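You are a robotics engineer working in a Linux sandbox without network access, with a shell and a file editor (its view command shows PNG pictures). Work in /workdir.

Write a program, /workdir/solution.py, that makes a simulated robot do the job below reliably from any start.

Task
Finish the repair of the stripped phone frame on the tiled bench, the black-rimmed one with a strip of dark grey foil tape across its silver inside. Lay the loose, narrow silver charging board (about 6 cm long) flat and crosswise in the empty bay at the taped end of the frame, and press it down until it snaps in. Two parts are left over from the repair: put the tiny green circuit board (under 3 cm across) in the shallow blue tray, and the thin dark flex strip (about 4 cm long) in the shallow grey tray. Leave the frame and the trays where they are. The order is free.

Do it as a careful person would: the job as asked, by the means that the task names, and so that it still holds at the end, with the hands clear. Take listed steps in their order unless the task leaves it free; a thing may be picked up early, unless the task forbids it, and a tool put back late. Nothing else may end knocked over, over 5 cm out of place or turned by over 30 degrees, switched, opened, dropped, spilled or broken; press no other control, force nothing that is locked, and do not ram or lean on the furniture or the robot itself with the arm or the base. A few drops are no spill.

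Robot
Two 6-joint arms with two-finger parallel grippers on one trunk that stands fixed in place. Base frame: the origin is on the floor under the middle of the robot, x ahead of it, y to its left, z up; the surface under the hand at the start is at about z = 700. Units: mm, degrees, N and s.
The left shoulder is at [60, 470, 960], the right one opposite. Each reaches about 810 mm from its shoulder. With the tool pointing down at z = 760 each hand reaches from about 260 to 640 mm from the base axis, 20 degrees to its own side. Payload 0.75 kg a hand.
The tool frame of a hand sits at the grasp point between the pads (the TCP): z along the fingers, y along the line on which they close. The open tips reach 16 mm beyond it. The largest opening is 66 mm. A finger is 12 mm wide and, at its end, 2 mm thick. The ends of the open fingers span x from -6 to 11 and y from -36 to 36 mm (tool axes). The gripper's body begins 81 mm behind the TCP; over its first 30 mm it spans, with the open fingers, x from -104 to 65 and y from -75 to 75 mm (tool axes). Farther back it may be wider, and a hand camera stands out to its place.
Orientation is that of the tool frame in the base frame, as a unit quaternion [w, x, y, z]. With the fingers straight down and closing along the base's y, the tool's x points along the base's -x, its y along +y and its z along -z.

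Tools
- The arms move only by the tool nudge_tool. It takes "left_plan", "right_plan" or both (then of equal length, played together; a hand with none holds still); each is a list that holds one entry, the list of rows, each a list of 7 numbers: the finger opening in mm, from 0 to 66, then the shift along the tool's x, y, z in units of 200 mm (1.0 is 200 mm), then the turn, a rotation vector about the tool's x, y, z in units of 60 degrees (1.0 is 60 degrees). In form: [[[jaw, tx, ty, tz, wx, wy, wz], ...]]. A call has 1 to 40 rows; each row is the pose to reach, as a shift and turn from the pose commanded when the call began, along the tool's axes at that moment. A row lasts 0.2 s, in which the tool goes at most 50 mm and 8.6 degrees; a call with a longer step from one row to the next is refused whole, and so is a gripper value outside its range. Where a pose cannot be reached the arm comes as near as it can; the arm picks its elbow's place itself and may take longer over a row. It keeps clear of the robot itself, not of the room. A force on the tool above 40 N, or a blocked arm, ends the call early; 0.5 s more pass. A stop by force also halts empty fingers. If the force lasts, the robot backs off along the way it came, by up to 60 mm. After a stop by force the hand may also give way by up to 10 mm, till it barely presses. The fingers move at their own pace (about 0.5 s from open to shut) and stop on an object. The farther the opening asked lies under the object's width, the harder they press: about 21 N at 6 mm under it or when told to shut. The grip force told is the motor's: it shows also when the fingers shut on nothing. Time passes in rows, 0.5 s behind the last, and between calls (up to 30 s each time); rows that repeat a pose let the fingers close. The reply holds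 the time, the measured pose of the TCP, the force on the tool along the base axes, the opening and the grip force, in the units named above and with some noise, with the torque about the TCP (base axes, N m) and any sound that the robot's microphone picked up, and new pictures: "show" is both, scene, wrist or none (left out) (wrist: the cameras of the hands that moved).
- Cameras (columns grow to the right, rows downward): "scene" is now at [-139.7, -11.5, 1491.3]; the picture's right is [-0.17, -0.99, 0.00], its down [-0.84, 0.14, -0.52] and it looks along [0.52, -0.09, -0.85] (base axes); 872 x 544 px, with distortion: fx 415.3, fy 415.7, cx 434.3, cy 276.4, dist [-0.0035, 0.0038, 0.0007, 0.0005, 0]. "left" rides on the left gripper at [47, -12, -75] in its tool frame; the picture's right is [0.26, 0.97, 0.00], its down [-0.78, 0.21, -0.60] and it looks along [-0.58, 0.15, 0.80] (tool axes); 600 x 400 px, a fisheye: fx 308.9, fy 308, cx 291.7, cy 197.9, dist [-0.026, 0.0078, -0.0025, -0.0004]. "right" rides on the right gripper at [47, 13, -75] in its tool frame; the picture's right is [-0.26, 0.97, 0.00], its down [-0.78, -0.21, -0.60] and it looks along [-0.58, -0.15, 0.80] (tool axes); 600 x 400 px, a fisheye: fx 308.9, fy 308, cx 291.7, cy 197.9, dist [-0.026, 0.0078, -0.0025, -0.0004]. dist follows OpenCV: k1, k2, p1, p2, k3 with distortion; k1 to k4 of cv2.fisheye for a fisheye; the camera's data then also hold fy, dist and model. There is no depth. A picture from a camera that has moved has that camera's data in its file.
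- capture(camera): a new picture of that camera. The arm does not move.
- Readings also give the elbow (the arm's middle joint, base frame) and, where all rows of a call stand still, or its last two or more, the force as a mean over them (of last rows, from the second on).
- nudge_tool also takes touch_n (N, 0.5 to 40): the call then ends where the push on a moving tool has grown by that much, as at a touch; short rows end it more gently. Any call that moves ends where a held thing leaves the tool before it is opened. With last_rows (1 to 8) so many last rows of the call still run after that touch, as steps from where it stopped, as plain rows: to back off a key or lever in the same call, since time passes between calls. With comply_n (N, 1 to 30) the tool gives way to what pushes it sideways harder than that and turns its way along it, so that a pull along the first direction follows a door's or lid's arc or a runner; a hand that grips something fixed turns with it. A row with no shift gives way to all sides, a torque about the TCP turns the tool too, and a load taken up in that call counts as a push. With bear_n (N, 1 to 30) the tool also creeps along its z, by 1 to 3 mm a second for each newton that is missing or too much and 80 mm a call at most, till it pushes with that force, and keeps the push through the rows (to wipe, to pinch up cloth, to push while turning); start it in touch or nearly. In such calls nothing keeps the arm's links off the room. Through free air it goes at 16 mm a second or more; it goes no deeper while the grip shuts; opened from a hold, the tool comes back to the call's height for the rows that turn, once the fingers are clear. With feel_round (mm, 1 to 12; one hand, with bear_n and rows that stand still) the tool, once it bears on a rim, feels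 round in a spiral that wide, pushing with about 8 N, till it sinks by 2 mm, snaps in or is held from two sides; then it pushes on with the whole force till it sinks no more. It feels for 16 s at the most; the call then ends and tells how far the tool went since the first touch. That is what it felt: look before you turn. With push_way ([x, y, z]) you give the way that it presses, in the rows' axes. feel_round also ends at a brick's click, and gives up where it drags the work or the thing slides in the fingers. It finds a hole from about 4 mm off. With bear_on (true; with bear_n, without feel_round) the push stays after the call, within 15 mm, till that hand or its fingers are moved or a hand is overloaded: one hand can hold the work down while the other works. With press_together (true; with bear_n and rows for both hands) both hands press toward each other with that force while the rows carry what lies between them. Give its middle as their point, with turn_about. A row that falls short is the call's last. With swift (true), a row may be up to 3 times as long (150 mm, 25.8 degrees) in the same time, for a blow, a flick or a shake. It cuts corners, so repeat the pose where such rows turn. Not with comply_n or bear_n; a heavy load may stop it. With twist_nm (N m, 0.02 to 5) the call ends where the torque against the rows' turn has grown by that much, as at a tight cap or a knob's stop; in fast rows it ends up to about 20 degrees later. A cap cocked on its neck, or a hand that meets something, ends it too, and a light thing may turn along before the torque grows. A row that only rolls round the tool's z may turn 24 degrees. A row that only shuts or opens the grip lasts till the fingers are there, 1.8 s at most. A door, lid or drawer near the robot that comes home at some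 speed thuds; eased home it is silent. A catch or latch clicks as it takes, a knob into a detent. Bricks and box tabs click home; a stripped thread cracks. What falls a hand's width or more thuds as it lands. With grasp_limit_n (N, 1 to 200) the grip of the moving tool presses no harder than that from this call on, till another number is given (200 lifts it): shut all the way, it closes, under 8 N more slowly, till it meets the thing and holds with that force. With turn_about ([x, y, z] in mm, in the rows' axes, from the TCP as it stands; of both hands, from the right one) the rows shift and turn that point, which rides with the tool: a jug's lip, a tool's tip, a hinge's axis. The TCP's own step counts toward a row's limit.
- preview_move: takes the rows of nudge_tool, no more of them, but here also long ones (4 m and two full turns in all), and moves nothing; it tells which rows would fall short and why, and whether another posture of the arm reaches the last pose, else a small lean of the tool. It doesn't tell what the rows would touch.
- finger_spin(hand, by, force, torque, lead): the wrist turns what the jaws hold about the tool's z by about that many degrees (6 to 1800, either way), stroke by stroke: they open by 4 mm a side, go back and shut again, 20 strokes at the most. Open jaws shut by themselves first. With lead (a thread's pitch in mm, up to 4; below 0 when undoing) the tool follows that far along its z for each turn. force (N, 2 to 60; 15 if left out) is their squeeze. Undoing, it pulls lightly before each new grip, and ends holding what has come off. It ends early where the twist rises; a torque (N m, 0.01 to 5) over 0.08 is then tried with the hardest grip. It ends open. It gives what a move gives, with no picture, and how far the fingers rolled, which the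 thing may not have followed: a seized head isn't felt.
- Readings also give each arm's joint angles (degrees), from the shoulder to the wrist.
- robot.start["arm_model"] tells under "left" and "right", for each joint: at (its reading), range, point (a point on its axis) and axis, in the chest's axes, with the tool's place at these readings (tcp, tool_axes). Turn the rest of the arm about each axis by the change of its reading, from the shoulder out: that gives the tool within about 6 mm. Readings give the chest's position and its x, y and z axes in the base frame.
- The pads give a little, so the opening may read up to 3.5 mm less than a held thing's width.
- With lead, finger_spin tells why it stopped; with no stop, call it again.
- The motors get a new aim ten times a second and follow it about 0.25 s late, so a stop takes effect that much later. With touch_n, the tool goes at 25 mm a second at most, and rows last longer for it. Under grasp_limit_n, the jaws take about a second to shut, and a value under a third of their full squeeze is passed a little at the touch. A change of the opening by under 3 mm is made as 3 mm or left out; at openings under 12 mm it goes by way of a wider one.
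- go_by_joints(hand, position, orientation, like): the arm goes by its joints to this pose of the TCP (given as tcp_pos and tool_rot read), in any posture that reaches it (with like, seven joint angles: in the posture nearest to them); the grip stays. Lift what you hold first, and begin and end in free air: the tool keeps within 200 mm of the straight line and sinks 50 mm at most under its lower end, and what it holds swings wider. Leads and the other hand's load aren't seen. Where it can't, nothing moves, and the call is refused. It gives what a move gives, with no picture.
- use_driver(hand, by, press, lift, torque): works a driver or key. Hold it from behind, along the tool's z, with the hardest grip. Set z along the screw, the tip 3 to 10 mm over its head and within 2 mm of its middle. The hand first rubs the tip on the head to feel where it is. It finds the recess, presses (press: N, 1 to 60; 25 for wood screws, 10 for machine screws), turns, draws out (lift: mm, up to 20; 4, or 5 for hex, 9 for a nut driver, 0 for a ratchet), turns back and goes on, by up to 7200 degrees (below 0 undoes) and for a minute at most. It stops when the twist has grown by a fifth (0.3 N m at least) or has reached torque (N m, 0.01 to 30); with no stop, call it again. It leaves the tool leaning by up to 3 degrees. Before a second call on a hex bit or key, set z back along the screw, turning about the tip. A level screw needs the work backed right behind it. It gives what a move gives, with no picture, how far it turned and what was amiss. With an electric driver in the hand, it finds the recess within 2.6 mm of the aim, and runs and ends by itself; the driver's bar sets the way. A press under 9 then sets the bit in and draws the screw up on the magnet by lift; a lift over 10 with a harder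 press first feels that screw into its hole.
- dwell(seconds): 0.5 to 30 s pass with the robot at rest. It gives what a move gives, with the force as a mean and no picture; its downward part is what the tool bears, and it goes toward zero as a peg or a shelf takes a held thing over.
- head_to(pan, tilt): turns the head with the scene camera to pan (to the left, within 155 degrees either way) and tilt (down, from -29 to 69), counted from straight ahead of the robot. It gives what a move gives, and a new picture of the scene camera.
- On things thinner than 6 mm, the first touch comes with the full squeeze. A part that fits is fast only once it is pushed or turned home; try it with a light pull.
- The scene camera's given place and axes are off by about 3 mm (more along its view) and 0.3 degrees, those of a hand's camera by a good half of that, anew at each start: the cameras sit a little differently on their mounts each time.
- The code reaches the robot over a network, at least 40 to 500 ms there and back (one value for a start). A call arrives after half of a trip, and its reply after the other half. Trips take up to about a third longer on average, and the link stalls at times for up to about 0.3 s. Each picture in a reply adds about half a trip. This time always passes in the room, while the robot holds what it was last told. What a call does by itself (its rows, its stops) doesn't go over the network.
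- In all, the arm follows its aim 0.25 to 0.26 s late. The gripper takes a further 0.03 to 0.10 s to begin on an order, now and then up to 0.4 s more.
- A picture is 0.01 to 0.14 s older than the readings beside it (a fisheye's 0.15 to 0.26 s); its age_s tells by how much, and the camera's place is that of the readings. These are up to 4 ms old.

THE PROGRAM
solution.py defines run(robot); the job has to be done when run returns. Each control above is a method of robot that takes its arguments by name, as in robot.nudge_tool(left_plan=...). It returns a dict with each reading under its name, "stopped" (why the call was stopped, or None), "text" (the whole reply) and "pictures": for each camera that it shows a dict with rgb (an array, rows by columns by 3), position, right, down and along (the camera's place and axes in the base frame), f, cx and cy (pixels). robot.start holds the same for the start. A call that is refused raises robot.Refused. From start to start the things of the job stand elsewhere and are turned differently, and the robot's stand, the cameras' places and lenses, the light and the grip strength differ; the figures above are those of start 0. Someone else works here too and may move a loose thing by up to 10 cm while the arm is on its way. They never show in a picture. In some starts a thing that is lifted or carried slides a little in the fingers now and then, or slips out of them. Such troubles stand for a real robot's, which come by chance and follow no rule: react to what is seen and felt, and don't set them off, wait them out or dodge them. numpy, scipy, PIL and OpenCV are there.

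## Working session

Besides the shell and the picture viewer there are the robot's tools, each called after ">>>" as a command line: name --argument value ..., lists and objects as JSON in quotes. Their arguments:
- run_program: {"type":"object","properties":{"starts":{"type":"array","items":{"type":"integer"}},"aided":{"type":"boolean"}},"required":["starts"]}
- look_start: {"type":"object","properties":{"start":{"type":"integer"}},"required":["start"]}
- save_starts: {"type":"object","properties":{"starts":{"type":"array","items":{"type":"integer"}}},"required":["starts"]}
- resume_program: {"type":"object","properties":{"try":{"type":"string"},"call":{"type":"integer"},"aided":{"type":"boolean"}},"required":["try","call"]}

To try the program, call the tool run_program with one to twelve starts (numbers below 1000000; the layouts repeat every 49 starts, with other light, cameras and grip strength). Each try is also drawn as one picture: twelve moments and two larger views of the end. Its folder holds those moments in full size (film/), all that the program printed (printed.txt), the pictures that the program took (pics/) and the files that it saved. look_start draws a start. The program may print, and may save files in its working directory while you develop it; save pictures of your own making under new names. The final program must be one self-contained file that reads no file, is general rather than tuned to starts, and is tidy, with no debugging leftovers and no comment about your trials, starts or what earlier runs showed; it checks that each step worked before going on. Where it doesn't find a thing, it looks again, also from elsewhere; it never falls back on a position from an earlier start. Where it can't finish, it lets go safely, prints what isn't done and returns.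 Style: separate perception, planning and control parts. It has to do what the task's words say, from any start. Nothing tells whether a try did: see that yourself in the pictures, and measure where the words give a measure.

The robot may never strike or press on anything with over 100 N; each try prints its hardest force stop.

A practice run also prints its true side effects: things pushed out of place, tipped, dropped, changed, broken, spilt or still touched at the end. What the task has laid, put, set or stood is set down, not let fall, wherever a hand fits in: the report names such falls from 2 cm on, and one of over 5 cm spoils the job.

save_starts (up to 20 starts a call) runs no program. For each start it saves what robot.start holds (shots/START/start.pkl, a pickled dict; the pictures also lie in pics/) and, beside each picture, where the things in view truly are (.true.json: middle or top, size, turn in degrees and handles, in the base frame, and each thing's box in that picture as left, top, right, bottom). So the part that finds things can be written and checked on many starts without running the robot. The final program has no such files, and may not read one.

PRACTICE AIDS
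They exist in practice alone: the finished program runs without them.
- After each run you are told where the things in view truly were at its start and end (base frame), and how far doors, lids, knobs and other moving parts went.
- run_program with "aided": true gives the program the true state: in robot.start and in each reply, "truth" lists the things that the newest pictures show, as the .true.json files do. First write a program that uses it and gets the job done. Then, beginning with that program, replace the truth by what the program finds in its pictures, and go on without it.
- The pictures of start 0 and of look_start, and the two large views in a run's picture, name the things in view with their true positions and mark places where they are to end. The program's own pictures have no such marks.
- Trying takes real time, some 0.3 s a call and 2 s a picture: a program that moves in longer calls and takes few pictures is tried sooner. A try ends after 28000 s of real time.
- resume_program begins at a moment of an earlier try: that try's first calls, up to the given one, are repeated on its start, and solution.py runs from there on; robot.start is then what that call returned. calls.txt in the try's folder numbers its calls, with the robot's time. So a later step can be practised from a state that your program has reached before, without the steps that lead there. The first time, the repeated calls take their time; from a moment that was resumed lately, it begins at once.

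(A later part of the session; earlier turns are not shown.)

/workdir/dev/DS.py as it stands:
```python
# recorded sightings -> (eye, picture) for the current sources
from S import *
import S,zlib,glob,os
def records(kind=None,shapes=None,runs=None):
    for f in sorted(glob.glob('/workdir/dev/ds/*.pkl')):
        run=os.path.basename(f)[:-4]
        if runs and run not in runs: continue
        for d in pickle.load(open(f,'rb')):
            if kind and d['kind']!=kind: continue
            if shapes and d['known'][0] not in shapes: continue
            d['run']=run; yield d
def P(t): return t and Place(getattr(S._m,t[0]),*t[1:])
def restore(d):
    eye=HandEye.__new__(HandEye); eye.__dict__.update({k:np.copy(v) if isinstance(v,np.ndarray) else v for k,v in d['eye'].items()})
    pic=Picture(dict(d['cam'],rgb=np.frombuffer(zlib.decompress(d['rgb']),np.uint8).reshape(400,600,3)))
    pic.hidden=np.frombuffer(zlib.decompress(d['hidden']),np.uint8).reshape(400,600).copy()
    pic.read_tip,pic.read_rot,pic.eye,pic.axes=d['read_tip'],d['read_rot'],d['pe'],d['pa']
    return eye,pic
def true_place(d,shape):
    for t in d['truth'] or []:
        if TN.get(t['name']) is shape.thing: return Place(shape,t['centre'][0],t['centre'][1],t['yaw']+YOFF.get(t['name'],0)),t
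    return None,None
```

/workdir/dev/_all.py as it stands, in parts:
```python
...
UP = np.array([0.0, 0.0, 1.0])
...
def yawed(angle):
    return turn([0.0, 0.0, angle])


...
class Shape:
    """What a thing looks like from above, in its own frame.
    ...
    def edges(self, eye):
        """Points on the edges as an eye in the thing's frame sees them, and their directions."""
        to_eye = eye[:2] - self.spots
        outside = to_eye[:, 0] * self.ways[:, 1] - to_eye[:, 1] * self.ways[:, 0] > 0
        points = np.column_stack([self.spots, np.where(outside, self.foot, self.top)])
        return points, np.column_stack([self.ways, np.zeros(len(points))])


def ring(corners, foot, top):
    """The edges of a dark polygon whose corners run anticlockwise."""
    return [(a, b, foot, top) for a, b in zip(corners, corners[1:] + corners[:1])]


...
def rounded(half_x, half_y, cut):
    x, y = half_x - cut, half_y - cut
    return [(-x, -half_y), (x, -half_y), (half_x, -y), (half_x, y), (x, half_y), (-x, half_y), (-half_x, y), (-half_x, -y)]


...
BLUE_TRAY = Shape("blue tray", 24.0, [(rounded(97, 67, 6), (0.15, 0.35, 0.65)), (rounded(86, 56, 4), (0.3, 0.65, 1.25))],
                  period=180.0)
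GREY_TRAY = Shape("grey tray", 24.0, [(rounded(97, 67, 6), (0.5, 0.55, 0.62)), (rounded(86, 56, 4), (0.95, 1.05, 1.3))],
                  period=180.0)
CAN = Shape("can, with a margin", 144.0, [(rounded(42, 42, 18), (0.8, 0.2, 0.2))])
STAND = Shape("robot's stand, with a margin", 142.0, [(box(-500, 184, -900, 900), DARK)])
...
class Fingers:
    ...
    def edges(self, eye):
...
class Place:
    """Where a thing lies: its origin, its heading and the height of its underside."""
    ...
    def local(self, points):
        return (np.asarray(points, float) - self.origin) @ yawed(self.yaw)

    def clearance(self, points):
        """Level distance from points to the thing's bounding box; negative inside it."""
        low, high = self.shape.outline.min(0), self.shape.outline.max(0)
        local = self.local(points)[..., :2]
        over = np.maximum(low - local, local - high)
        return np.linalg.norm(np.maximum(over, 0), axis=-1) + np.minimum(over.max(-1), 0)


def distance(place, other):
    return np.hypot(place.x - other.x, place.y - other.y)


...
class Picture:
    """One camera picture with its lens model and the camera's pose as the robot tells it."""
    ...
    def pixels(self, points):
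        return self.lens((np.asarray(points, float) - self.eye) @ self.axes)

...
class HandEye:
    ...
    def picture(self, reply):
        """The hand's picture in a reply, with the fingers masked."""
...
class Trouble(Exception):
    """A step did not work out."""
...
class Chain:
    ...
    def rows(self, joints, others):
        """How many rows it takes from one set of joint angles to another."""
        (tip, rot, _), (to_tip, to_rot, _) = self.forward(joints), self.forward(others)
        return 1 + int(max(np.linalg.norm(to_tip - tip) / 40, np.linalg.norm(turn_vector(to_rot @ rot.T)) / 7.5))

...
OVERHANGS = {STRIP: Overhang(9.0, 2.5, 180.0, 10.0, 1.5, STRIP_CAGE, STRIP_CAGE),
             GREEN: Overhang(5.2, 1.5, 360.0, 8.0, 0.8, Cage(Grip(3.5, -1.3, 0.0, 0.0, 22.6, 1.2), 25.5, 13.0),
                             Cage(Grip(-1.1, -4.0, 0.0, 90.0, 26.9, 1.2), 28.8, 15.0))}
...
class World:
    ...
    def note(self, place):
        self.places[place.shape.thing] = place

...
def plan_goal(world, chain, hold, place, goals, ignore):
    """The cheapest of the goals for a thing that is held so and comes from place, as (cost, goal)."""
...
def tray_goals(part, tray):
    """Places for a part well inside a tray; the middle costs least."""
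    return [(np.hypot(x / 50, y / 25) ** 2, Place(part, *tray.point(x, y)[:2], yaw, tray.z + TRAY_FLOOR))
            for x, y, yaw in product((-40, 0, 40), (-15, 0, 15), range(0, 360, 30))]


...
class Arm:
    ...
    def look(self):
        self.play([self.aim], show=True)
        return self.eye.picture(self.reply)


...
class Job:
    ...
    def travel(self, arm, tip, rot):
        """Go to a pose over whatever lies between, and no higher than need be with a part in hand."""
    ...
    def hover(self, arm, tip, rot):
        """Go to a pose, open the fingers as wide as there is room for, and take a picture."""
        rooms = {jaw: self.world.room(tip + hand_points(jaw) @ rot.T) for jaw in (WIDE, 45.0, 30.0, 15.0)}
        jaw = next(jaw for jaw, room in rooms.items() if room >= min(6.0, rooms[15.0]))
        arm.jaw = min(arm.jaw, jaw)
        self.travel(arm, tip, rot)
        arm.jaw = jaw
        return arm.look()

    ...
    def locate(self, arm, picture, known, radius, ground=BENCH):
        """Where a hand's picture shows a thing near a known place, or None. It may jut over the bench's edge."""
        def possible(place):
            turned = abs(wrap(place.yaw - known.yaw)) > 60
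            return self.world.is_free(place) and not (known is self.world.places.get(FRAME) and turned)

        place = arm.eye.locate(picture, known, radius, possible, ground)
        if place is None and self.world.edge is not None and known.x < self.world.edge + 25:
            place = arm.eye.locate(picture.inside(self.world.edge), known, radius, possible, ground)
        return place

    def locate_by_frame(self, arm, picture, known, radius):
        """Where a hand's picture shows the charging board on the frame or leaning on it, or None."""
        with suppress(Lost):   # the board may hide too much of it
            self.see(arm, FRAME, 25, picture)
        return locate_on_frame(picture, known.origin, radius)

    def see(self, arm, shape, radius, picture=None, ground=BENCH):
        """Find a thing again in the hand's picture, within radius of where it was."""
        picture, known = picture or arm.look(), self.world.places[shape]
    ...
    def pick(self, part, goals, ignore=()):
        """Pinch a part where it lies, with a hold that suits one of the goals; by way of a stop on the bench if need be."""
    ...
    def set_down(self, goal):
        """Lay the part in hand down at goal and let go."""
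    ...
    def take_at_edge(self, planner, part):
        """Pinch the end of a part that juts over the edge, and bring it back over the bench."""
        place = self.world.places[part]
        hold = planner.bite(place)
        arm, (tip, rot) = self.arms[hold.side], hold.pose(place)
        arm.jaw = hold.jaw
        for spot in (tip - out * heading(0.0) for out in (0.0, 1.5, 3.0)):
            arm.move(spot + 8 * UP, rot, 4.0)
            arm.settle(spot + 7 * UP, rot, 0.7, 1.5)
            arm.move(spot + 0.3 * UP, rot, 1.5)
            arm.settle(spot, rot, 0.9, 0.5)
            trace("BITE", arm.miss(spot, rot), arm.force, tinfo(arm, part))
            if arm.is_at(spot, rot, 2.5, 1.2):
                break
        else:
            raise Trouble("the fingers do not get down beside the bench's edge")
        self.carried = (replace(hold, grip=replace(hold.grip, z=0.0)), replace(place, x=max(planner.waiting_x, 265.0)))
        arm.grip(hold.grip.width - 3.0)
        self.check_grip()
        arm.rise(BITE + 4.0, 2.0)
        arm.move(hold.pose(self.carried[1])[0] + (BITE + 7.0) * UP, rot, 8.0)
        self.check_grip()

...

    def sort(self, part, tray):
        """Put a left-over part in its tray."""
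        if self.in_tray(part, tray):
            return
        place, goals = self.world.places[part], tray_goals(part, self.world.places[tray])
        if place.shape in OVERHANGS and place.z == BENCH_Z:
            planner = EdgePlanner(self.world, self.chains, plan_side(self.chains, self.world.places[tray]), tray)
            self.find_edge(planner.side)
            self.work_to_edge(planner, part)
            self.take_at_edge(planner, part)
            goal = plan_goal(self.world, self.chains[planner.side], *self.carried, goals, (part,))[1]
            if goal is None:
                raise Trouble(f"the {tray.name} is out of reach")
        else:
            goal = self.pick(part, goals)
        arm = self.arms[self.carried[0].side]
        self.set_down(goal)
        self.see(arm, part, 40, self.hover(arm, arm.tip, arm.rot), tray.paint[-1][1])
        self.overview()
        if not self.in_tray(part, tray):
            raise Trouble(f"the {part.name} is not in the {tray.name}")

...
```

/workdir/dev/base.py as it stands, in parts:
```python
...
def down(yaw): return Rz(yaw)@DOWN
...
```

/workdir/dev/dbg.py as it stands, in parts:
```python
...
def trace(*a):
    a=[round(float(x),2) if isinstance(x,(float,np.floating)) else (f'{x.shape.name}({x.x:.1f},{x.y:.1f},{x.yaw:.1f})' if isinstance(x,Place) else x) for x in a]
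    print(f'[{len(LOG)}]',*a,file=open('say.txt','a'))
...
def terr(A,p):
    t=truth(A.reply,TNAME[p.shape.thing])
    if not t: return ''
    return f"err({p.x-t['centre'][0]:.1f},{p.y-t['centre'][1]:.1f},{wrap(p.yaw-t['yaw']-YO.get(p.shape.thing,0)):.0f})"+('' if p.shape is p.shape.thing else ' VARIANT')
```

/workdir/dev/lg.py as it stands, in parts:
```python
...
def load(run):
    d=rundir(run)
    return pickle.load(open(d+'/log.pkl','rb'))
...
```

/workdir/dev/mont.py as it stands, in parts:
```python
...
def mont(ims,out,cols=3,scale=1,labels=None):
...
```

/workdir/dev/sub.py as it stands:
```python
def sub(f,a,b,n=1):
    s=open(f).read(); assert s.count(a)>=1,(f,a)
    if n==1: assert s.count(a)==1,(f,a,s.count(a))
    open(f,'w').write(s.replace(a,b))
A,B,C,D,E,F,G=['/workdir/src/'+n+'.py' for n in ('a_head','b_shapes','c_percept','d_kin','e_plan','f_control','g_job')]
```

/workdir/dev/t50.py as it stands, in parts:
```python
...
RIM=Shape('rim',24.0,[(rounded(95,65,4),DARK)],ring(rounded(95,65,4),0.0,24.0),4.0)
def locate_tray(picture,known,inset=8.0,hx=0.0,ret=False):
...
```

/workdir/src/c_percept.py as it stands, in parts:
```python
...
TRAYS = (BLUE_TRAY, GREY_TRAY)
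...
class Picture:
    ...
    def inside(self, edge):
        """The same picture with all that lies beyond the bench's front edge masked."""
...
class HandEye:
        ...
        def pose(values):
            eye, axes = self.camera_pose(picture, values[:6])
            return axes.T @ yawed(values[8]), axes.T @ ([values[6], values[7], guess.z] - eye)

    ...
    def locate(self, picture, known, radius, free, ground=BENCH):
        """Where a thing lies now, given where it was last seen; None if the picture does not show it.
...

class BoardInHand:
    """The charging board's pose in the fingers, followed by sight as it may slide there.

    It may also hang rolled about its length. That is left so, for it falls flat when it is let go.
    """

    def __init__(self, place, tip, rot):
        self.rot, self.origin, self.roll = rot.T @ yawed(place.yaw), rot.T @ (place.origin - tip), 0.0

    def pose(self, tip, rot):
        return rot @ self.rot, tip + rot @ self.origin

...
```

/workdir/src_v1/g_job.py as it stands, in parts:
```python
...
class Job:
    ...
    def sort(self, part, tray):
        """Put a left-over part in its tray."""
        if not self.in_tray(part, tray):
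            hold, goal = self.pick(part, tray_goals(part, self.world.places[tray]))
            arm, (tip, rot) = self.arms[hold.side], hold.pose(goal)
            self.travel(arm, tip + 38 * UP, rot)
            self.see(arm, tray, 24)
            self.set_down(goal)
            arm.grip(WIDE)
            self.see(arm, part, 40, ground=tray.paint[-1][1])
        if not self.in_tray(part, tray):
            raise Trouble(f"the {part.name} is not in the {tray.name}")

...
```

```bash
cd /workdir/dev; cat > t51.py <<'E'
from t50 import *
def get():
    for k,dd,tip,(n,x,y,yaw) in pickle.load(open('/tmp/t50.pkl','rb')):
        p=Picture.__new__(Picture); p.__dict__.update(dd); yield k,p,tip,Place(BLUE_TRAY if n[0]=='b' else GREY_TRAY,x,y,yaw)
if __name__=='__main__':
    rng=np.random.default_rng(0); rows=[]; ims=[]; lab=[]
    for k,p,tip,T in get():
        e=np.clip(rng.normal(0,9,2),-22,22); K=Place(T.shape,T.x+e[0],T.y+e[1],T.yaw+rng.normal(0,1.5))
        s,Q=locate_tray(p,K,6.0,-1.0)
        rows.append((k[2]=='blue',k[3],k[4],s,K.clearance(tip)-T.clearance(tip),Q.clearance(tip)-T.clearance(tip),distance(K,T),distance(Q,T)))
        if abs(rows[-1][5])>7 and s>8 and len(ims)<12:
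            im=p.rgb[:,:,::-1].copy()
            for pl,col in ((T,(0,255,0)),(Q,(0,0,255))):
                for q in p.pixels(np.c_[RIM.spots,RIM.top]@yawed(pl.yaw).T+pl.origin): cv2.circle(im,tuple(q.round().astype(int).tolist()),2,col,-1)
            ims.append(im); lab.append(f'{k} s{s:.0f} e{rows[-1][5]:.0f}')
    R=np.array(rows,float)
    for b in (1,0):
      for lo,hi in ((-99,0),(0,50),(50,80),(80,121)):
        for name,m2 in (('s>8',R[:,3]>8),('s<8',R[:,3]<=8)):
            m=(R[:,0]==b)&(R[:,1]>=lo)&(R[:,1]<hi)&m2
            if m.any(): print('blue' if b else 'grey',lo,hi,name,m.sum(),'before',np.percentile(abs(R[m,4]),[50,90,100]).round(),'after',np.percentile(abs(R[m,5]),[50,90,100]).round(),'dist',np.percentile(R[m,7],[50,90,100]).round(),'score',np.percentile(R[m,3],[0,50]).round())
    if ims: mont(ims,'/tmp/v.png',4,0.7,lab)
E
timeout 570 python3 t51.py
```

```text
blue -99 0 s>8 8 before [ 6. 12. 17.] after [1. 2. 3.] dist [3. 6. 6.] score [41. 55.]
blue 0 50 s>8 33 before [ 5. 11. 17.] after [ 2.  6. 15.] dist [ 4.  8. 21.] score [11. 48.]
blue 0 50 s<8 3 before [6. 8. 8.] after [4. 4. 5.] dist [ 8. 14. 16.] score [5. 6.]
blue 50 80 s>8 86 before [ 7. 14. 22.] after [ 1.  5. 13.] dist [ 5. 12. 24.] score [ 9. 36.]
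blue 50 80 s<8 2 before [2. 3. 3.] after [2. 3. 3.] dist [ 8. 11. 12.] score [0. 3.]
blue 80 121 s>8 43 before [ 5. 13. 23.] after [3. 5. 8.] dist [ 5. 24. 38.] score [ 8. 30.]
blue 80 121 s<8 7 before [10. 16. 19.] after [ 3.  9. 14.] dist [ 5. 15. 23.] score [0. 0.]
grey -99 0 s>8 10 before [ 8. 10. 12.] after [1. 2. 2.] dist [ 2.  7. 32.] score [19. 29.]
grey 0 50 s>8 7 before [1. 7. 7.] after [ 2. 12. 15.] dist [ 4. 12. 15.] score [ 8. 19.]
grey 0 50 s<8 1 before [16. 16. 16.] after [9. 9. 9.] dist [14. 14. 14.] score [3. 3.]
grey 50 80 s>8 5 before [ 3. 10. 10.] after [14. 15. 15.] dist [14. 15. 15.] score [10. 25.]
grey 50 80 s<8 2 before [17. 22. 23.] after [17. 22. 23.] dist [18. 23. 24.] score [0. 0.]
grey 80 121 s>8 33 before [ 7. 14. 20.] after [ 7. 23. 28.] dist [11. 26. 30.] score [ 8. 16.]
grey 80 121 s<8 20 before [ 5. 13. 18.] after [ 3. 10. 22.] dist [ 6. 19. 24.] score [-4.  2.]
```

View /tmp/v.png

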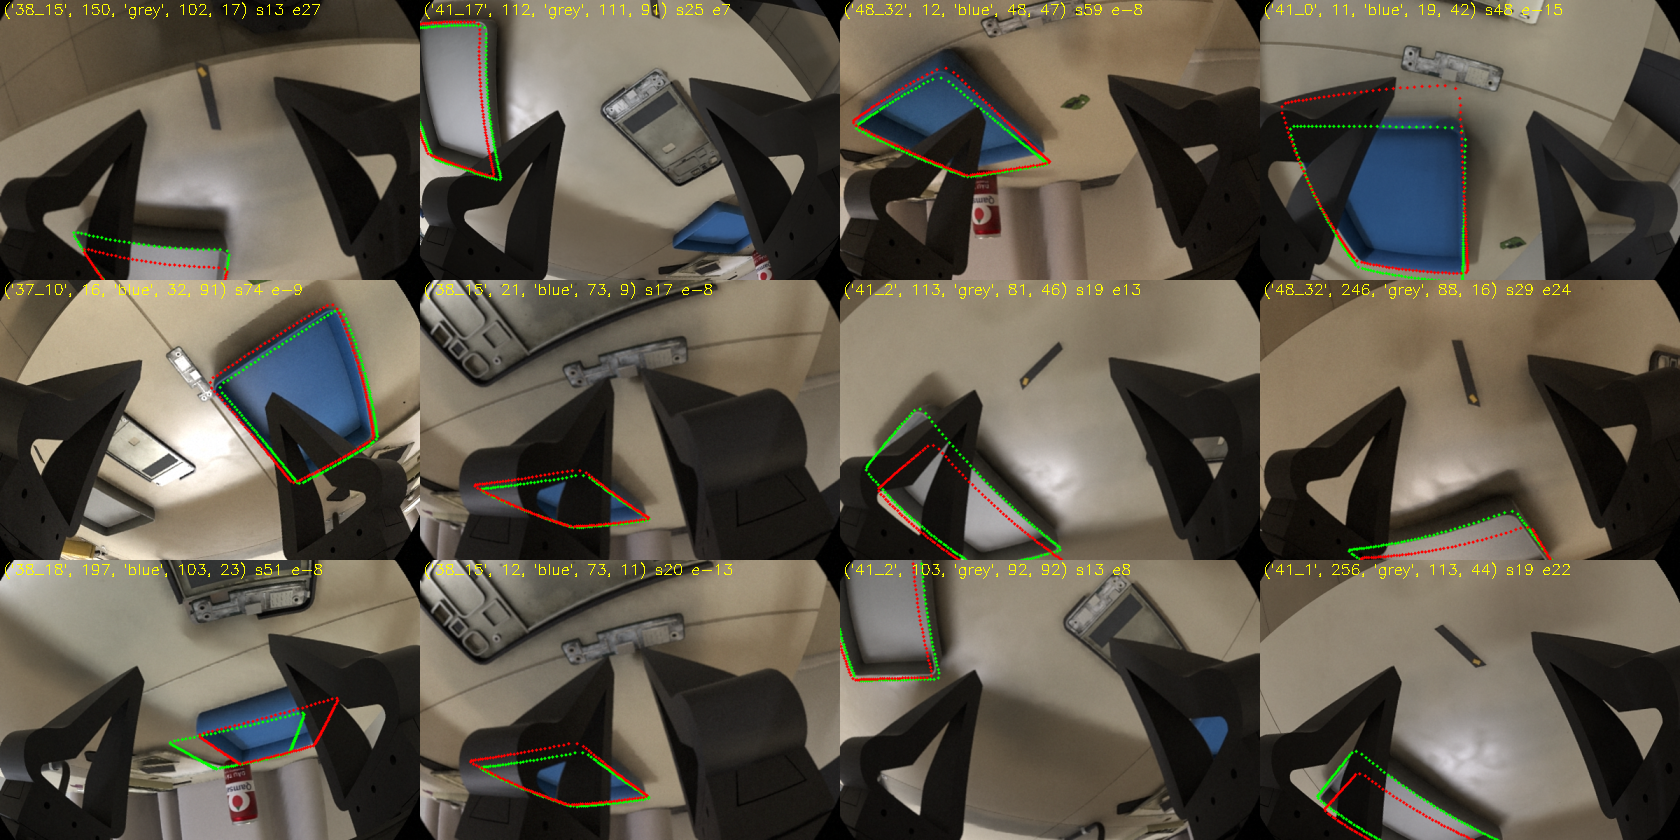

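```bash
cd /workdir/dev; cat > t52.py <<'E'
from t51 import *
def lt(picture,known,inset=6.0,hx=-1.0,span=1.5,knee=0.15,base=0.4,wh=2.0,pr=150,zb=1.0):
    colours=cv2.GaussianBlur(np.log(picture.rgb+10.0),(0,0),0.8)
    field=colours.mean(2)+1j*wh*(colours[...,2]-colours[...,0])
    field[picture.hidden>0]=np.nan
    outward=np.cross(np.c_[RIM.ways,np.zeros(len(RIM.ways))],UP)
    rim=np.c_[RIM.spots,RIM.top]+hx*outward
    points=np.vstack([rim,rim-inset*outward-(24-zb)*UP]); outward=np.vstack([outward,outward])
    shifts=np.array(list(product(range(-24,25,2),range(-24,25,2),(0,))))
    options=[]
    for angle in (-4,-2,0,2,4):
        inner,outer=(map_coordinates(field,picture.pixels(known.origin+shifts[:,None]+(points+out*outward)@yawed(known.yaw+angle).T).T[::-1],order=0,cval=np.nan) for out in (-span,span))
        s=np.abs(inner-outer)**2
        scores=np.nansum(s/(s+knee**2)-base,0)-(shifts**2).sum(1)/pr-(angle/3)**2
        options.append((scores.max(),Place(known.shape,*(known.origin+shifts[scores.argmax()])[:2],known.yaw+angle)))
    return max(options,key=lambda o:o[0])
D=[x for x in get() if x[0][3]<100]; D=[x for x in D if x[0][2]=='grey']+[x for x in D if x[0][2]=='blue'][:60]
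def ev(kw,show=False):
    rng=np.random.default_rng(0); rows=[]; ims=[]; lab=[]
    for k,p,tip,T in D:
        e=np.clip(rng.normal(0,9,2),-22,22); K=Place(T.shape,T.x+e[0],T.y+e[1],T.yaw+rng.normal(0,1.5))
        s,Q=lt(p,K,**kw)
        rows.append((k[2]=='blue',k[3],s,K.clearance(tip)-T.clearance(tip),Q.clearance(tip)-T.clearance(tip),distance(Q,T)))
        if show and (abs(rows[-1][4])>6 or rows[-1][5]>15) and s>8 and len(ims)<12:
            im=p.rgb[:,:,::-1].copy()
            for pl,col in ((T,(0,255,0)),(Q,(0,0,255))):
                for q in p.pixels(np.c_[RIM.spots,RIM.top]@yawed(pl.yaw).T+pl.origin): cv2.circle(im,tuple(q.round().astype(int).tolist()),2,col,-1)
            ims.append(im); lab.append(f'{k} s{s:.0f} e{rows[-1][4]:.0f}')
    R=np.array(rows,float); o=''
    for b in (1,0):
        m=(R[:,0]==b)&(R[:,2]>8); o+=f" | {m.sum()}/{(R[:,0]==b).sum()} e{np.percentile(R[m,4],[0,10,50,90,100]).round()} d{np.percentile(R[m,5],[50,90,100]).round()} s{R[m,2].mean():.0f}"
    if ims: mont(ims,'/tmp/v.png',4,0.7,lab)
    return str(kw)+o
if __name__=='__main__':
    import multiprocessing as mp
    with mp.Pool(2) as P_:
        for l in P_.imap(ev,eval(sys.argv[1])): print(l,flush=True)
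E
timeout 570 python3 t52.py "[{},dict(inset=3),dict(inset=9),dict(inset=0),dict(hx=0,inset=3),dict(knee=0.3),dict(knee=0.08),dict(span=1.0),dict(wh=1.0),dict(base=0.25),dict(pr=60),dict(span=2.0,knee=0.25)]"
```

```text
{} | 57/60 e[-15.  -6.  -2.   2.  11.] d[ 5. 12. 24.] s50 | 44/50 e[-31. -10.  -1.   2.   5.] d[ 4. 16. 31.] s37
{'inset': 3} | 58/60 e[-17.  -5.  -1.   3.  13.] d[ 4. 12. 24.] s55 | 44/50 e[-21.  -2.   1.   3.  13.] d[ 3. 14. 21.] s42
{'inset': 9} | 57/60 e[-18.  -9.  -3.   2.  11.] d[ 7. 14. 24.] s40 | 41/50 e[-31. -21.  -2.   1.   8.] d[ 7. 21. 37.] s31
{'inset': 0} | 58/60 e[-16.  -7.  -1.   2.   7.] d[ 5. 12. 24.] s47 | 44/50 e[-19.  -3.  -0.   3.  16.] d[ 3.  9. 20.] s36
{'hx': 0, 'inset': 3} | 58/60 e[-18.  -5.  -0.   3.   8.] d[ 4. 11. 24.] s53 | 44/50 e[-20.  -2.   0.   3.  11.] d[ 3. 12. 20.] s39
{'knee': 0.3} | 46/60 e[-9. -5. -1.  1. 11.] d[ 4. 12. 20.] s33 | 28/50 e[-18.  -3.  -0.   3.   7.] d[ 3.  9. 14.] s18
{'knee': 0.08} | 59/60 e[-17. -10.  -2.   1.   3.] d[ 5. 13. 28.] s63 | 44/50 e[-30. -15.  -1.   2.  18.] d[ 4. 17. 31.] s55
{'span': 1.0} | 55/60 e[-20.  -5.  -1.   3.  13.] d[ 5. 12. 22.] s39 | 37/50 e[-19.  -6.  -1.   2.   7.] d[ 3. 11. 19.] s26
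{'wh': 1.0} | 54/60 e[-15.  -7.  -1.   1.  10.] d[ 5. 11. 20.] s40 | 42/50 e[-31. -12.  -1.   3.  19.] d[ 4. 15. 31.] s33
{'base': 0.25} | 59/60 e[-25.  -7.  -2.   2.  10.] d[ 5. 15. 30.] s70 | 44/50 e[-31. -16.  -1.   2.  18.] d[ 4. 18. 31.] s57
{'pr': 60} | 56/60 e[-15.  -5.  -1.   2.  10.] d[ 5. 12. 24.] s49 | 43/50 e[-31.  -4.  -1.   2.   6.] d[ 3. 13. 31.] s36
{'span': 2.0, 'knee': 0.25} | 55/60 e[-15.  -5.  -2.   1.  13.] d[ 5. 13. 21.] s45 | 42/50 e[-30.  -6.  -1.   1.   7.] d[ 4. 16. 31.] s30
```

```bash
cd /workdir/dev; timeout 570 python3 t52.py "[dict(inset=i,hx=h,knee=k,pr=p,base=b) for i,h in ((2,0),(3,-0.5)) for k,b in ((0.2,0.4),(0.15,0.5),(0.2,0.3)) for p in (60,30)]"; python3 -c "
from t52 import *
print(ev(dict(inset=2.5,hx=0,knee=0.2,pr=50,base=0.4),True))"
```

```text
{'inset': 2, 'hx': 0, 'knee': 0.2, 'pr': 60, 'base': 0.4} | 54/60 e[-19.  -6.   0.   4.   8.] d[ 5. 11. 20.] s44 | 42/50 e[-20.  -3.   1.   3.  11.] d[ 3. 13. 21.] s28
{'inset': 2, 'hx': 0, 'knee': 0.2, 'pr': 30, 'base': 0.4} | 53/60 e[-19.  -5.   1.   4.   8.] d[ 5. 10. 20.] s41 | 39/50 e[-20.  -3.  -0.   3.   8.] d[ 3. 15. 22.] s27
{'inset': 2, 'hx': 0, 'knee': 0.15, 'pr': 60, 'base': 0.5} | 53/60 e[-19.  -5.   0.   3.   8.] d[ 5. 11. 20.] s39 | 40/50 e[-20.  -3.   1.   3.  11.] d[ 3. 10. 20.] s26
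{'inset': 2, 'hx': 0, 'knee': 0.15, 'pr': 30, 'base': 0.5} | 51/60 e[-19.  -5.   0.   4.   8.] d[ 4. 10. 20.] s37 | 36/50 e[-20.  -4.   0.   3.  11.] d[ 3. 12. 20.] s25
{'inset': 2, 'hx': 0, 'knee': 0.2, 'pr': 60, 'base': 0.3} | 58/60 e[-19.  -5.   0.   3.   8.] d[ 5. 10. 24.] s55 | 43/50 e[-20.  -3.   0.   3.  11.] d[ 3. 12. 21.] s40
{'inset': 2, 'hx': 0, 'knee': 0.2, 'pr': 30, 'base': 0.3} | 56/60 e[-19.  -5.   1.   4.   8.] d[ 5. 11. 24.] s53 | 42/50 e[-20.  -3.  -0.   3.   8.] d[ 4. 16. 22.] s38
{'inset': 3, 'hx': -0.5, 'knee': 0.2, 'pr': 60, 'base': 0.4} | 53/60 e[-17.  -3.  -0.   3.   9.] d[ 3. 11. 18.] s48 | 43/50 e[-15.  -2.   0.   3.   8.] d[ 3. 14. 21.] s31
{'inset': 3, 'hx': -0.5, 'knee': 0.2, 'pr': 30, 'base': 0.4} | 53/60 e[-17.  -3.  -0.   2.   9.] d[ 3. 10. 18.] s45 | 39/50 e[-20.  -2.  -0.   2.   8.] d[ 3. 13. 21.] s31
{'inset': 3, 'hx': -0.5, 'knee': 0.15, 'pr': 60, 'base': 0.5} | 52/60 e[-17.  -3.  -0.   3.   9.] d[ 3. 10. 18.] s42 | 40/50 e[-20.  -2.   0.   3.   8.] d[ 3. 13. 20.] s29
{'inset': 3, 'hx': -0.5, 'knee': 0.15, 'pr': 30, 'base': 0.5} | 50/60 e[-17.  -3.  -0.   3.   9.] d[ 3. 10. 18.] s41 | 37/50 e[-20.  -2.   0.   2.   8.] d[ 3. 12. 20.] s28
{'inset': 3, 'hx': -0.5, 'knee': 0.2, 'pr': 60, 'base': 0.3} | 58/60 e[-17.  -4.  -0.   2.   9.] d[ 3. 11. 24.] s58 | 43/50 e[-15.  -2.   0.   3.   8.] d[ 3. 14. 21.] s43
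{'inset': 3, 'hx': -0.5, 'knee': 0.2, 'pr': 30, 'base': 0.3} | 55/60 e[-17.  -3.  -0.   2.   9.] d[ 3. 10. 24.] s58 | 43/50 e[-20.  -2.  -0.   3.   8.] d[ 3. 14. 21.] s41
{'inset': 2.5, 'hx': 0, 'knee': 0.2, 'pr': 50, 'base': 0.4} | 54/60 e[-18.  -5.   0.   3.   8.] d[ 4. 10. 18.] s45 | 42/50 e[-20.  -2.   1.   3.   7.] d[ 3. 10. 23.] s28
```

View /tmp/v.png

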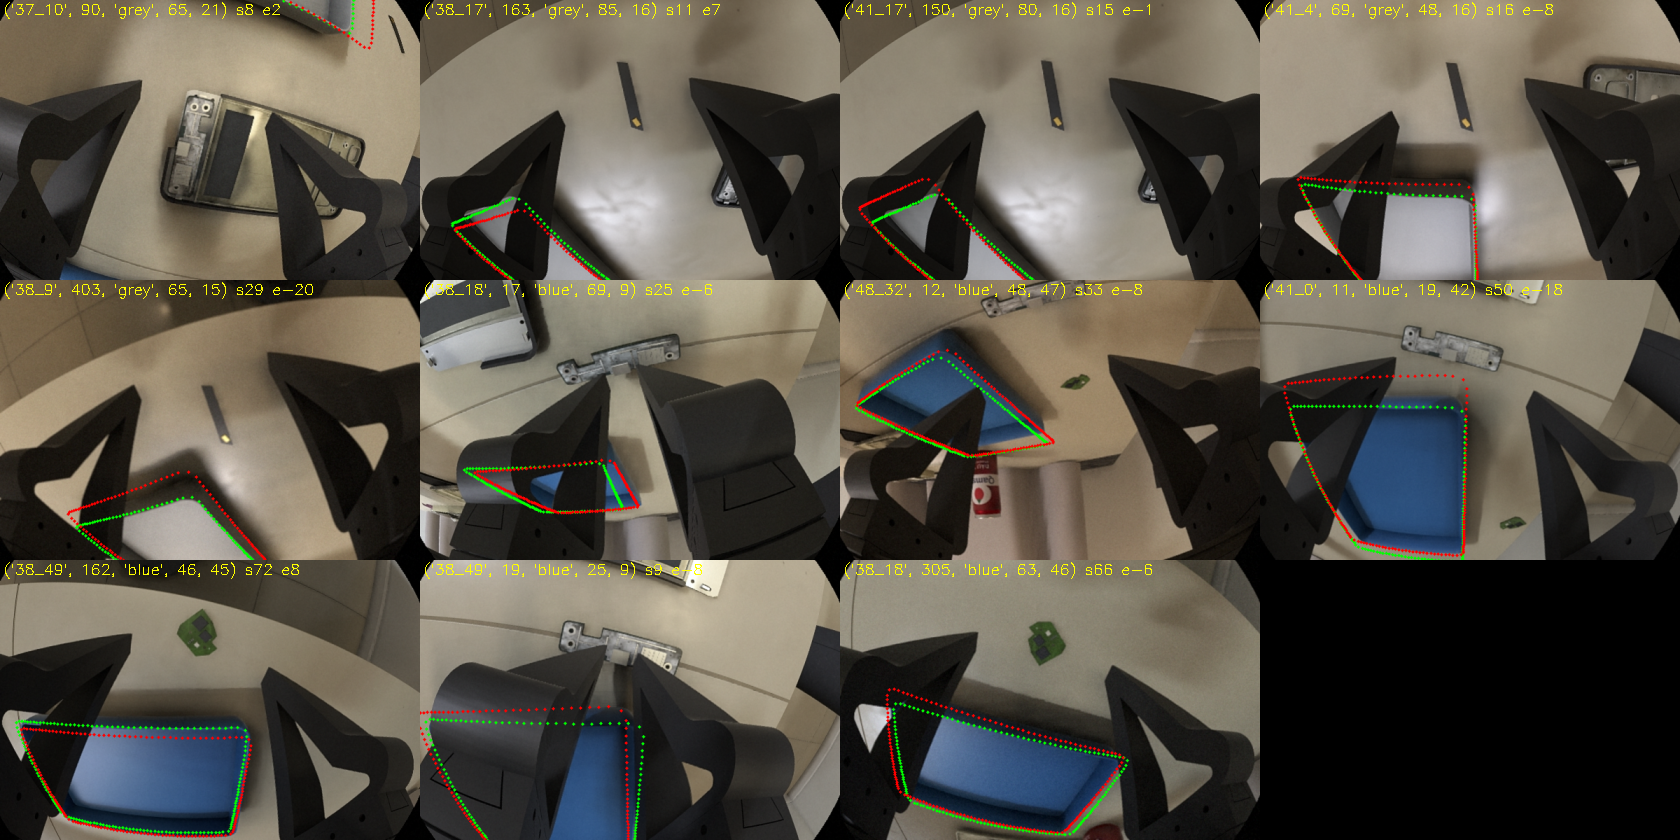

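```bash
cd /workdir/dev; sed -i 's/scores=np.nansum(s\/(s+knee\*\*2)-base,0)/scores=np.nansum((s\/(s+knee**2) if mode==0 else np.log1p(np.sqrt(s)\/knee) if mode==1 else np.log1p(s\/knee**2)\/2)-base,0)/; s/zb=1.0):/zb=1.0,mode=0):/; s/inset=6.0,hx=-1.0/inset=3.0,hx=-0.5/' t52.py; timeout 570 python3 t52.py "[dict(mode=m,knee=k,pr=60,base=b) for m,k,b in ((1,0.2,0.4),(1,0.2,0.5),(1,0.3,0.35),(1,0.1,0.7),(2,0.2,0.3),(2,0.15,0.4),(2,0.1,0.5),(2,0.1,0.65))]+[dict(mode=2,knee=0.15,pr=60,base=0.4,span=1.0),dict(mode=2,knee=0.15,pr=60,base=0.4,wh=3)]"
```

```text
{'mode': 1, 'knee': 0.2, 'pr': 60, 'base': 0.4} | 58/60 e[-20.  -5.  -0.   2.   8.] d[ 3. 12. 24.] s117 | 44/50 e[-7. -2.  0.  3.  8.] d[ 3. 12. 21.] s77
{'mode': 1, 'knee': 0.2, 'pr': 60, 'base': 0.5} | 58/60 e[-20.  -5.  -0.   2.   8.] d[ 3. 11. 24.] s103 | 44/50 e[-4. -2.  0.  3.  8.] d[ 3. 12. 21.] s64
{'mode': 1, 'knee': 0.3, 'pr': 60, 'base': 0.35} | 58/60 e[-20.  -4.  -0.   3.  13.] d[ 3. 12. 24.] s89 | 44/50 e[-3. -2.  0.  3.  8.] d[ 3. 12. 21.] s55
{'mode': 1, 'knee': 0.1, 'pr': 60, 'base': 0.7} | 59/60 e[-17.  -6.  -0.   2.   8.] d[ 3. 13. 26.] s142 | 44/50 e[-7. -2.  0.  3.  8.] d[ 3.  9. 19.] s97
{'mode': 2, 'knee': 0.2, 'pr': 60, 'base': 0.3} | 58/60 e[-20.  -4.  -0.   4.  16.] d[ 3. 13. 24.] s99 | 44/50 e[-4. -2.  0.  3.  8.] d[ 3. 11. 21.] s58
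{'mode': 2, 'knee': 0.15, 'pr': 60, 'base': 0.4} | 58/60 e[-20.  -5.  -0.   3.  13.] d[ 3. 13. 24.] s116 | 44/50 e[-3. -2.  0.  3.  8.] d[ 3. 12. 21.] s70
{'mode': 2, 'knee': 0.1, 'pr': 60, 'base': 0.5} | 58/60 e[-20.  -5.  -0.   3.  13.] d[ 3. 13. 24.] s148 | 44/50 e[-7. -2.  0.  3.  8.] d[ 3. 12. 21.] s97
{'mode': 2, 'knee': 0.1, 'pr': 60, 'base': 0.65} | 58/60 e[-20.  -5.  -0.   3.  13.] d[ 3. 13. 24.] s127 | 44/50 e[-4. -2.  0.  3.  8.] d[ 3.  8. 20.] s78
{'mode': 2, 'knee': 0.15, 'pr': 60, 'base': 0.4, 'span': 1.0} | 54/60 e[-20.  -3.  -0.   3.  13.] d[ 3. 13. 22.] s87 | 43/50 e[-15.  -2.   0.   3.   6.] d[ 2.  8. 20.] s48
{'mode': 2, 'knee': 0.15, 'pr': 60, 'base': 0.4, 'wh': 3} | 58/60 e[-20.  -5.  -0.   2.  13.] d[ 3. 13. 24.] s151 | 44/50 e[-3. -2.  0.  3.  8.] d[ 3. 12. 20.] s79
```

```bash
cd /workdir/dev; sed -i 's/np.log1p(s\/knee\*\*2)\/2)-base,0)/np.log1p(s\/knee**2)\/2)*W-base*W,0)/; s/mode=0):/mode=1,pw=0):/; s/^    options=\[\]$/    options=[]; W=((150\/np.linalg.norm(points-known.local(picture.eye),axis=1))**pw)[:,None]/' t52.py; timeout 570 python3 t52.py "[dict(knee=0.2,pr=p,base=0.5,pw=w,span=s) for w in (1,2,3,4) for p,s in ((60,1.5),(60,1.2),(30,1.5))]"
```

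```text
{'knee': 0.2, 'pr': 60, 'base': 0.5, 'pw': 1, 'span': 1.5} | 57/60 e[-8. -3. -0.  1. 10.] d[ 3. 11. 24.] s86 | 44/50 e[-3. -2.  0.  2.  8.] d[ 2. 12. 21.] s56
{'knee': 0.2, 'pr': 60, 'base': 0.5, 'pw': 1, 'span': 1.2} | 57/60 e[-8. -3. -0.  1. 10.] d[ 3. 11. 24.] s75 | 44/50 e[-3. -2.  0.  3.  6.] d[ 2.  7. 20.] s48
{'knee': 0.2, 'pr': 30, 'base': 0.5, 'pw': 1, 'span': 1.5} | 57/60 e[-10.  -3.  -0.   2.  10.] d[ 3. 11. 24.] s83 | 44/50 e[-4. -2.  0.  3.  8.] d[ 3. 15. 21.] s53
{'knee': 0.2, 'pr': 60, 'base': 0.5, 'pw': 2, 'span': 1.5} | 58/60 e[-8. -3. -0.  1.  3.] d[ 3. 12. 24.] s76 | 44/50 e[-5. -2.  0.  2.  8.] d[ 2. 14. 21.] s51
{'knee': 0.2, 'pr': 60, 'base': 0.5, 'pw': 2, 'span': 1.2} | 56/60 e[-8. -3. -0.  1.  3.] d[ 3. 11. 24.] s69 | 43/50 e[-2. -2.  0.  3.  6.] d[ 2.  8. 21.] s45
{'knee': 0.2, 'pr': 30, 'base': 0.5, 'pw': 2, 'span': 1.5} | 57/60 e[-8. -3. -0.  1.  3.] d[ 3. 11. 24.] s75 | 43/50 e[-2. -2.  0.  2.  8.] d[ 2. 14. 21.] s49
{'knee': 0.2, 'pr': 60, 'base': 0.5, 'pw': 3, 'span': 1.5} | 57/60 e[-13.  -4.  -0.   1.   3.] d[ 3. 14. 24.] s75 | 43/50 e[-2. -2. -0.  2.  8.] d[ 2. 14. 21.] s50
{'knee': 0.2, 'pr': 60, 'base': 0.5, 'pw': 3, 'span': 1.2} | 56/60 e[-8. -3. -0.  1.  5.] d[ 3. 12. 24.] s67 | 42/50 e[-2. -2.  0.  2.  6.] d[ 2. 11. 26.] s44
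{'knee': 0.2, 'pr': 30, 'base': 0.5, 'pw': 3, 'span': 1.5} | 54/60 e[-8. -3. -0.  1.  3.] d[ 3. 11. 18.] s75 | 42/50 e[-2. -2. -0.  2.  8.] d[ 2. 14. 21.] s48
{'knee': 0.2, 'pr': 60, 'base': 0.5, 'pw': 4, 'span': 1.5} | 56/60 e[-13.  -4.  -0.   1.   6.] d[ 3. 14. 24.] s79 | 41/50 e[-2. -2. -0.  2.  5.] d[ 2.  6. 21.] s52
{'knee': 0.2, 'pr': 60, 'base': 0.5, 'pw': 4, 'span': 1.2} | 55/60 e[-13.  -4.  -0.   1.   8.] d[ 3. 13. 24.] s71 | 40/50 e[-2. -1.  0.  2.  4.] d[ 2. 12. 26.] s47
{'knee': 0.2, 'pr': 30, 'base': 0.5, 'pw': 4, 'span': 1.5} | 55/60 e[-13.  -4.  -0.   2.  15.] d[ 3. 13. 23.] s77 | 40/50 e[-2. -2. -0.  2.  5.] d[ 2.  7. 21.] s51
```

```bash
cd /workdir/dev; grep -c "locate_tray" ../src/*.py; grep -n "top, best = " ../src/c_percept.py; python3 - <<'E'
from sub import *
sub(B,'''CAN = Shape(''','''TRAY_WALLS = Shape("a tray's walls", 24.0, GREY_TRAY.paint,
                   ring(rounded(94.5, 64.5, 4), 24.0, 24.0) + ring(rounded(91.5, 61.5, 4), 1.0, 1.0), 4.0)
CAN = Shape(''')
sub(C,'''class BoardInHand:''','''def locate_tray(picture, known):
    """A tray's place next to the known one, set right by its rim and its base as far as a hand's picture shows them."""
    colours = cv2.GaussianBlur(np.log(picture.rgb + 10.0), (0, 0), 0.8)
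    field = colours.mean(2) + 2j * (colours[..., 2] - colours[..., 0])   # brightness and hue
    field[picture.hidden > 0] = np.nan
    eye = known.local(picture.eye)
    points, ways = TRAY_WALLS.edges(eye)
    across, weights = 1.2 * np.cross(ways, UP), (150 / np.linalg.norm(points - eye, axis=1)) ** 2
    shifts = np.array(list(product(range(-24, 25, 2), range(-24, 25, 2), (0,))))
    top, best = 8.0, known
    for angle in (-4, -2, 0, 2, 4):
        sides = [known.origin + shifts[:, None] + side @ yawed(known.yaw + angle).T for side in (points - across, points + across)]
        inner, outer = (map_coordinates(field, picture.pixels(side).T[::-1], order=0, cval=np.nan) for side in sides)
        scores = weights @ np.nan_to_num(np.log1p(np.abs(inner - outer) / 0.2) - 0.5)
        scores -= (shifts ** 2).sum(1) / 60 + (angle / 3) ** 2
        if scores.max() > top:
            top, best = scores.max(), Place(known.shape, *(known.origin + shifts[scores.argmax()])[:2], known.yaw + angle)
    return best


class BoardInHand:''')
sub(G,'''            place = arm.eye.locate(picture.inside(self.world.edge), known, radius, possible, ground)
        return place
''','''            place = arm.eye.locate(picture.inside(self.world.edge), known, radius, possible, ground)
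        self.see_trays(arm, picture)
        return place

    def see_trays(self, arm, picture):
        """Set right the places of the trays near a hand; the head camera tells them only roughly."""
        for tray in TRAYS:
            if tray in self.world.places and self.world.places[tray].clearance(arm.tip) < 90:
                self.world.note(locate_tray(picture, self.world.places[tray]))
                trace("tray", self.world.places[tray], terr(arm, self.world.places[tray]))
''')
sub(G,'''        place, goals = self.world.places[part], tray_goals(part, self.world.places[tray])
        if place.shape in OVERHANGS''','''        place = self.world.places[part]
        if place.shape in OVERHANGS''')
sub(G,'''            goal = plan_goal(self.world, self.chains[planner.side], *self.carried, goals, (part,))[1]
            if goal is None:
                raise Trouble(f"the {tray.name} is out of reach")
        else:
            goal = self.pick(part, goals)
        arm = self.arms[self.carried[0].side]
        self.set_down(goal)
''','''        else:
            self.pick(part, tray_goals(part, self.world.places[tray]))
        hold = self.carried[0]
        arm, (tip, rot) = self.arms[hold.side], hold.pose(self.spot_in_tray(part, tray))
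        self.travel(arm, tip + 32 * UP, rot)
        self.see_trays(arm, arm.look())
        self.set_down(self.spot_in_tray(part, tray))
''')
sub(G,'''    def sort(self, part, tray):''','''    def spot_in_tray(self, part, tray):
        """Where in a tray the part in hand is best laid down."""
        hold, source = self.carried
        goal = plan_goal(self.world, self.chains[hold.side], hold, source, tray_goals(part, self.world.places[tray]), (part,))[1]
        if goal is None:
            raise Trouble(f"the {tray.name} is out of reach")
        return goal

    def sort(self, part, tray):''')
sub(G,'if room >= min(6.0, rooms[15.0]))','if room >= min(10.0, rooms[15.0]))')
E
cat > t53.py <<'E'
from t51 import *
import sol,time
rng=np.random.default_rng(0); rows=[]; t=time.time()
for k,p,tip,T in get():
    if k[3]>=90: continue
    e=np.clip(rng.normal(0,9,2),-22,22); K=Place(T.shape,T.x+e[0],T.y+e[1],T.yaw+rng.normal(0,1.5))
    Q=sol.locate_tray(p,K); rows.append((Q is not K,K.clearance(tip)-T.clearance(tip),Q.clearance(tip)-T.clearance(tip)))
R=np.array(rows,float); m=R[:,0]>0; print(len(R),m.sum(),np.percentile(R[m,1],[0,5,50,95,100]),np.percentile(R[m,2],[0,5,50,95,100]),(time.time()-t)/len(R))
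E
python3 t53.py
```

```text
../src/a_head.py:0
../src/b_shapes.py:0
../src/c_percept.py:0
../src/d_kin.py:0
../src/e_plan.py:0
../src/f_control.py:0
../src/g_job.py:0
424:    top, best = 1.5, None
430:                    top, best = merit, fit
177 170 [-20.27 -13.33  -0.54  14.65  21.66] [-27.76  -3.08  -0.03   3.23   9.66] 0.26798317796092924
```

```bash
cd /workdir/dev; sed -i 's/if room >= min(10.0, rooms\[15.0\]))/if room >= min(9.0, rooms[15.0]))/' ../src/g_job.py; cat > t53.py <<'E'
from t51 import *
import sol,time
rng=np.random.default_rng(0); ims=[]; lab=[]; n=0
for rep in range(2):
  for k,p,tip,T in get():
    if k[3]>=90: continue
    e=np.clip(rng.normal(0,9,2),-22,22); K=Place(T.shape,T.x+e[0],T.y+e[1],T.yaw+rng.normal(0,1.5))
    Q=sol.locate_tray(p,K); err=Q.clearance(tip)-T.clearance(tip); n+=1
    if Q is not K and abs(err)>8:
        im=p.rgb[:,:,::-1].copy()
        for pl,col in ((T,(0,255,0)),(Q,(0,0,255))):
            for q in p.pixels(np.c_[RIM.spots,RIM.top]@yawed(pl.yaw).T+pl.origin): cv2.circle(im,tuple(q.round().astype(int).tolist()),2,col,-1)
        ims.append(im); lab.append(f'{k} {K.clearance(tip)-T.clearance(tip):.0f} -> {err:.0f}')
print(n,lab); mont(ims[:8],'/tmp/v.png',4,0.7,lab[:8])
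E
python3 t53.py
```

```text
354 ["('48_32', 12, 'blue', 48, 47) 14 -> -9", "('41_1', 54, 'blue', 89, 22) -13 -> -14", "('41_0', 16, 'blue', 27, 8) -9 -> -12", "('41_6', 12, 'blue', 60, 20) -6 -> -28", "('41_3', 98, 'grey', 50, 17) -6 -> -8", "('38_17', 163, 'grey', 85, 16) 4 -> 10", "('41_3', 8, 'blue', 61, 42) -9 -> -26", "('41_6', 12, 'blue', 60, 20) -10 -> -26"]
```

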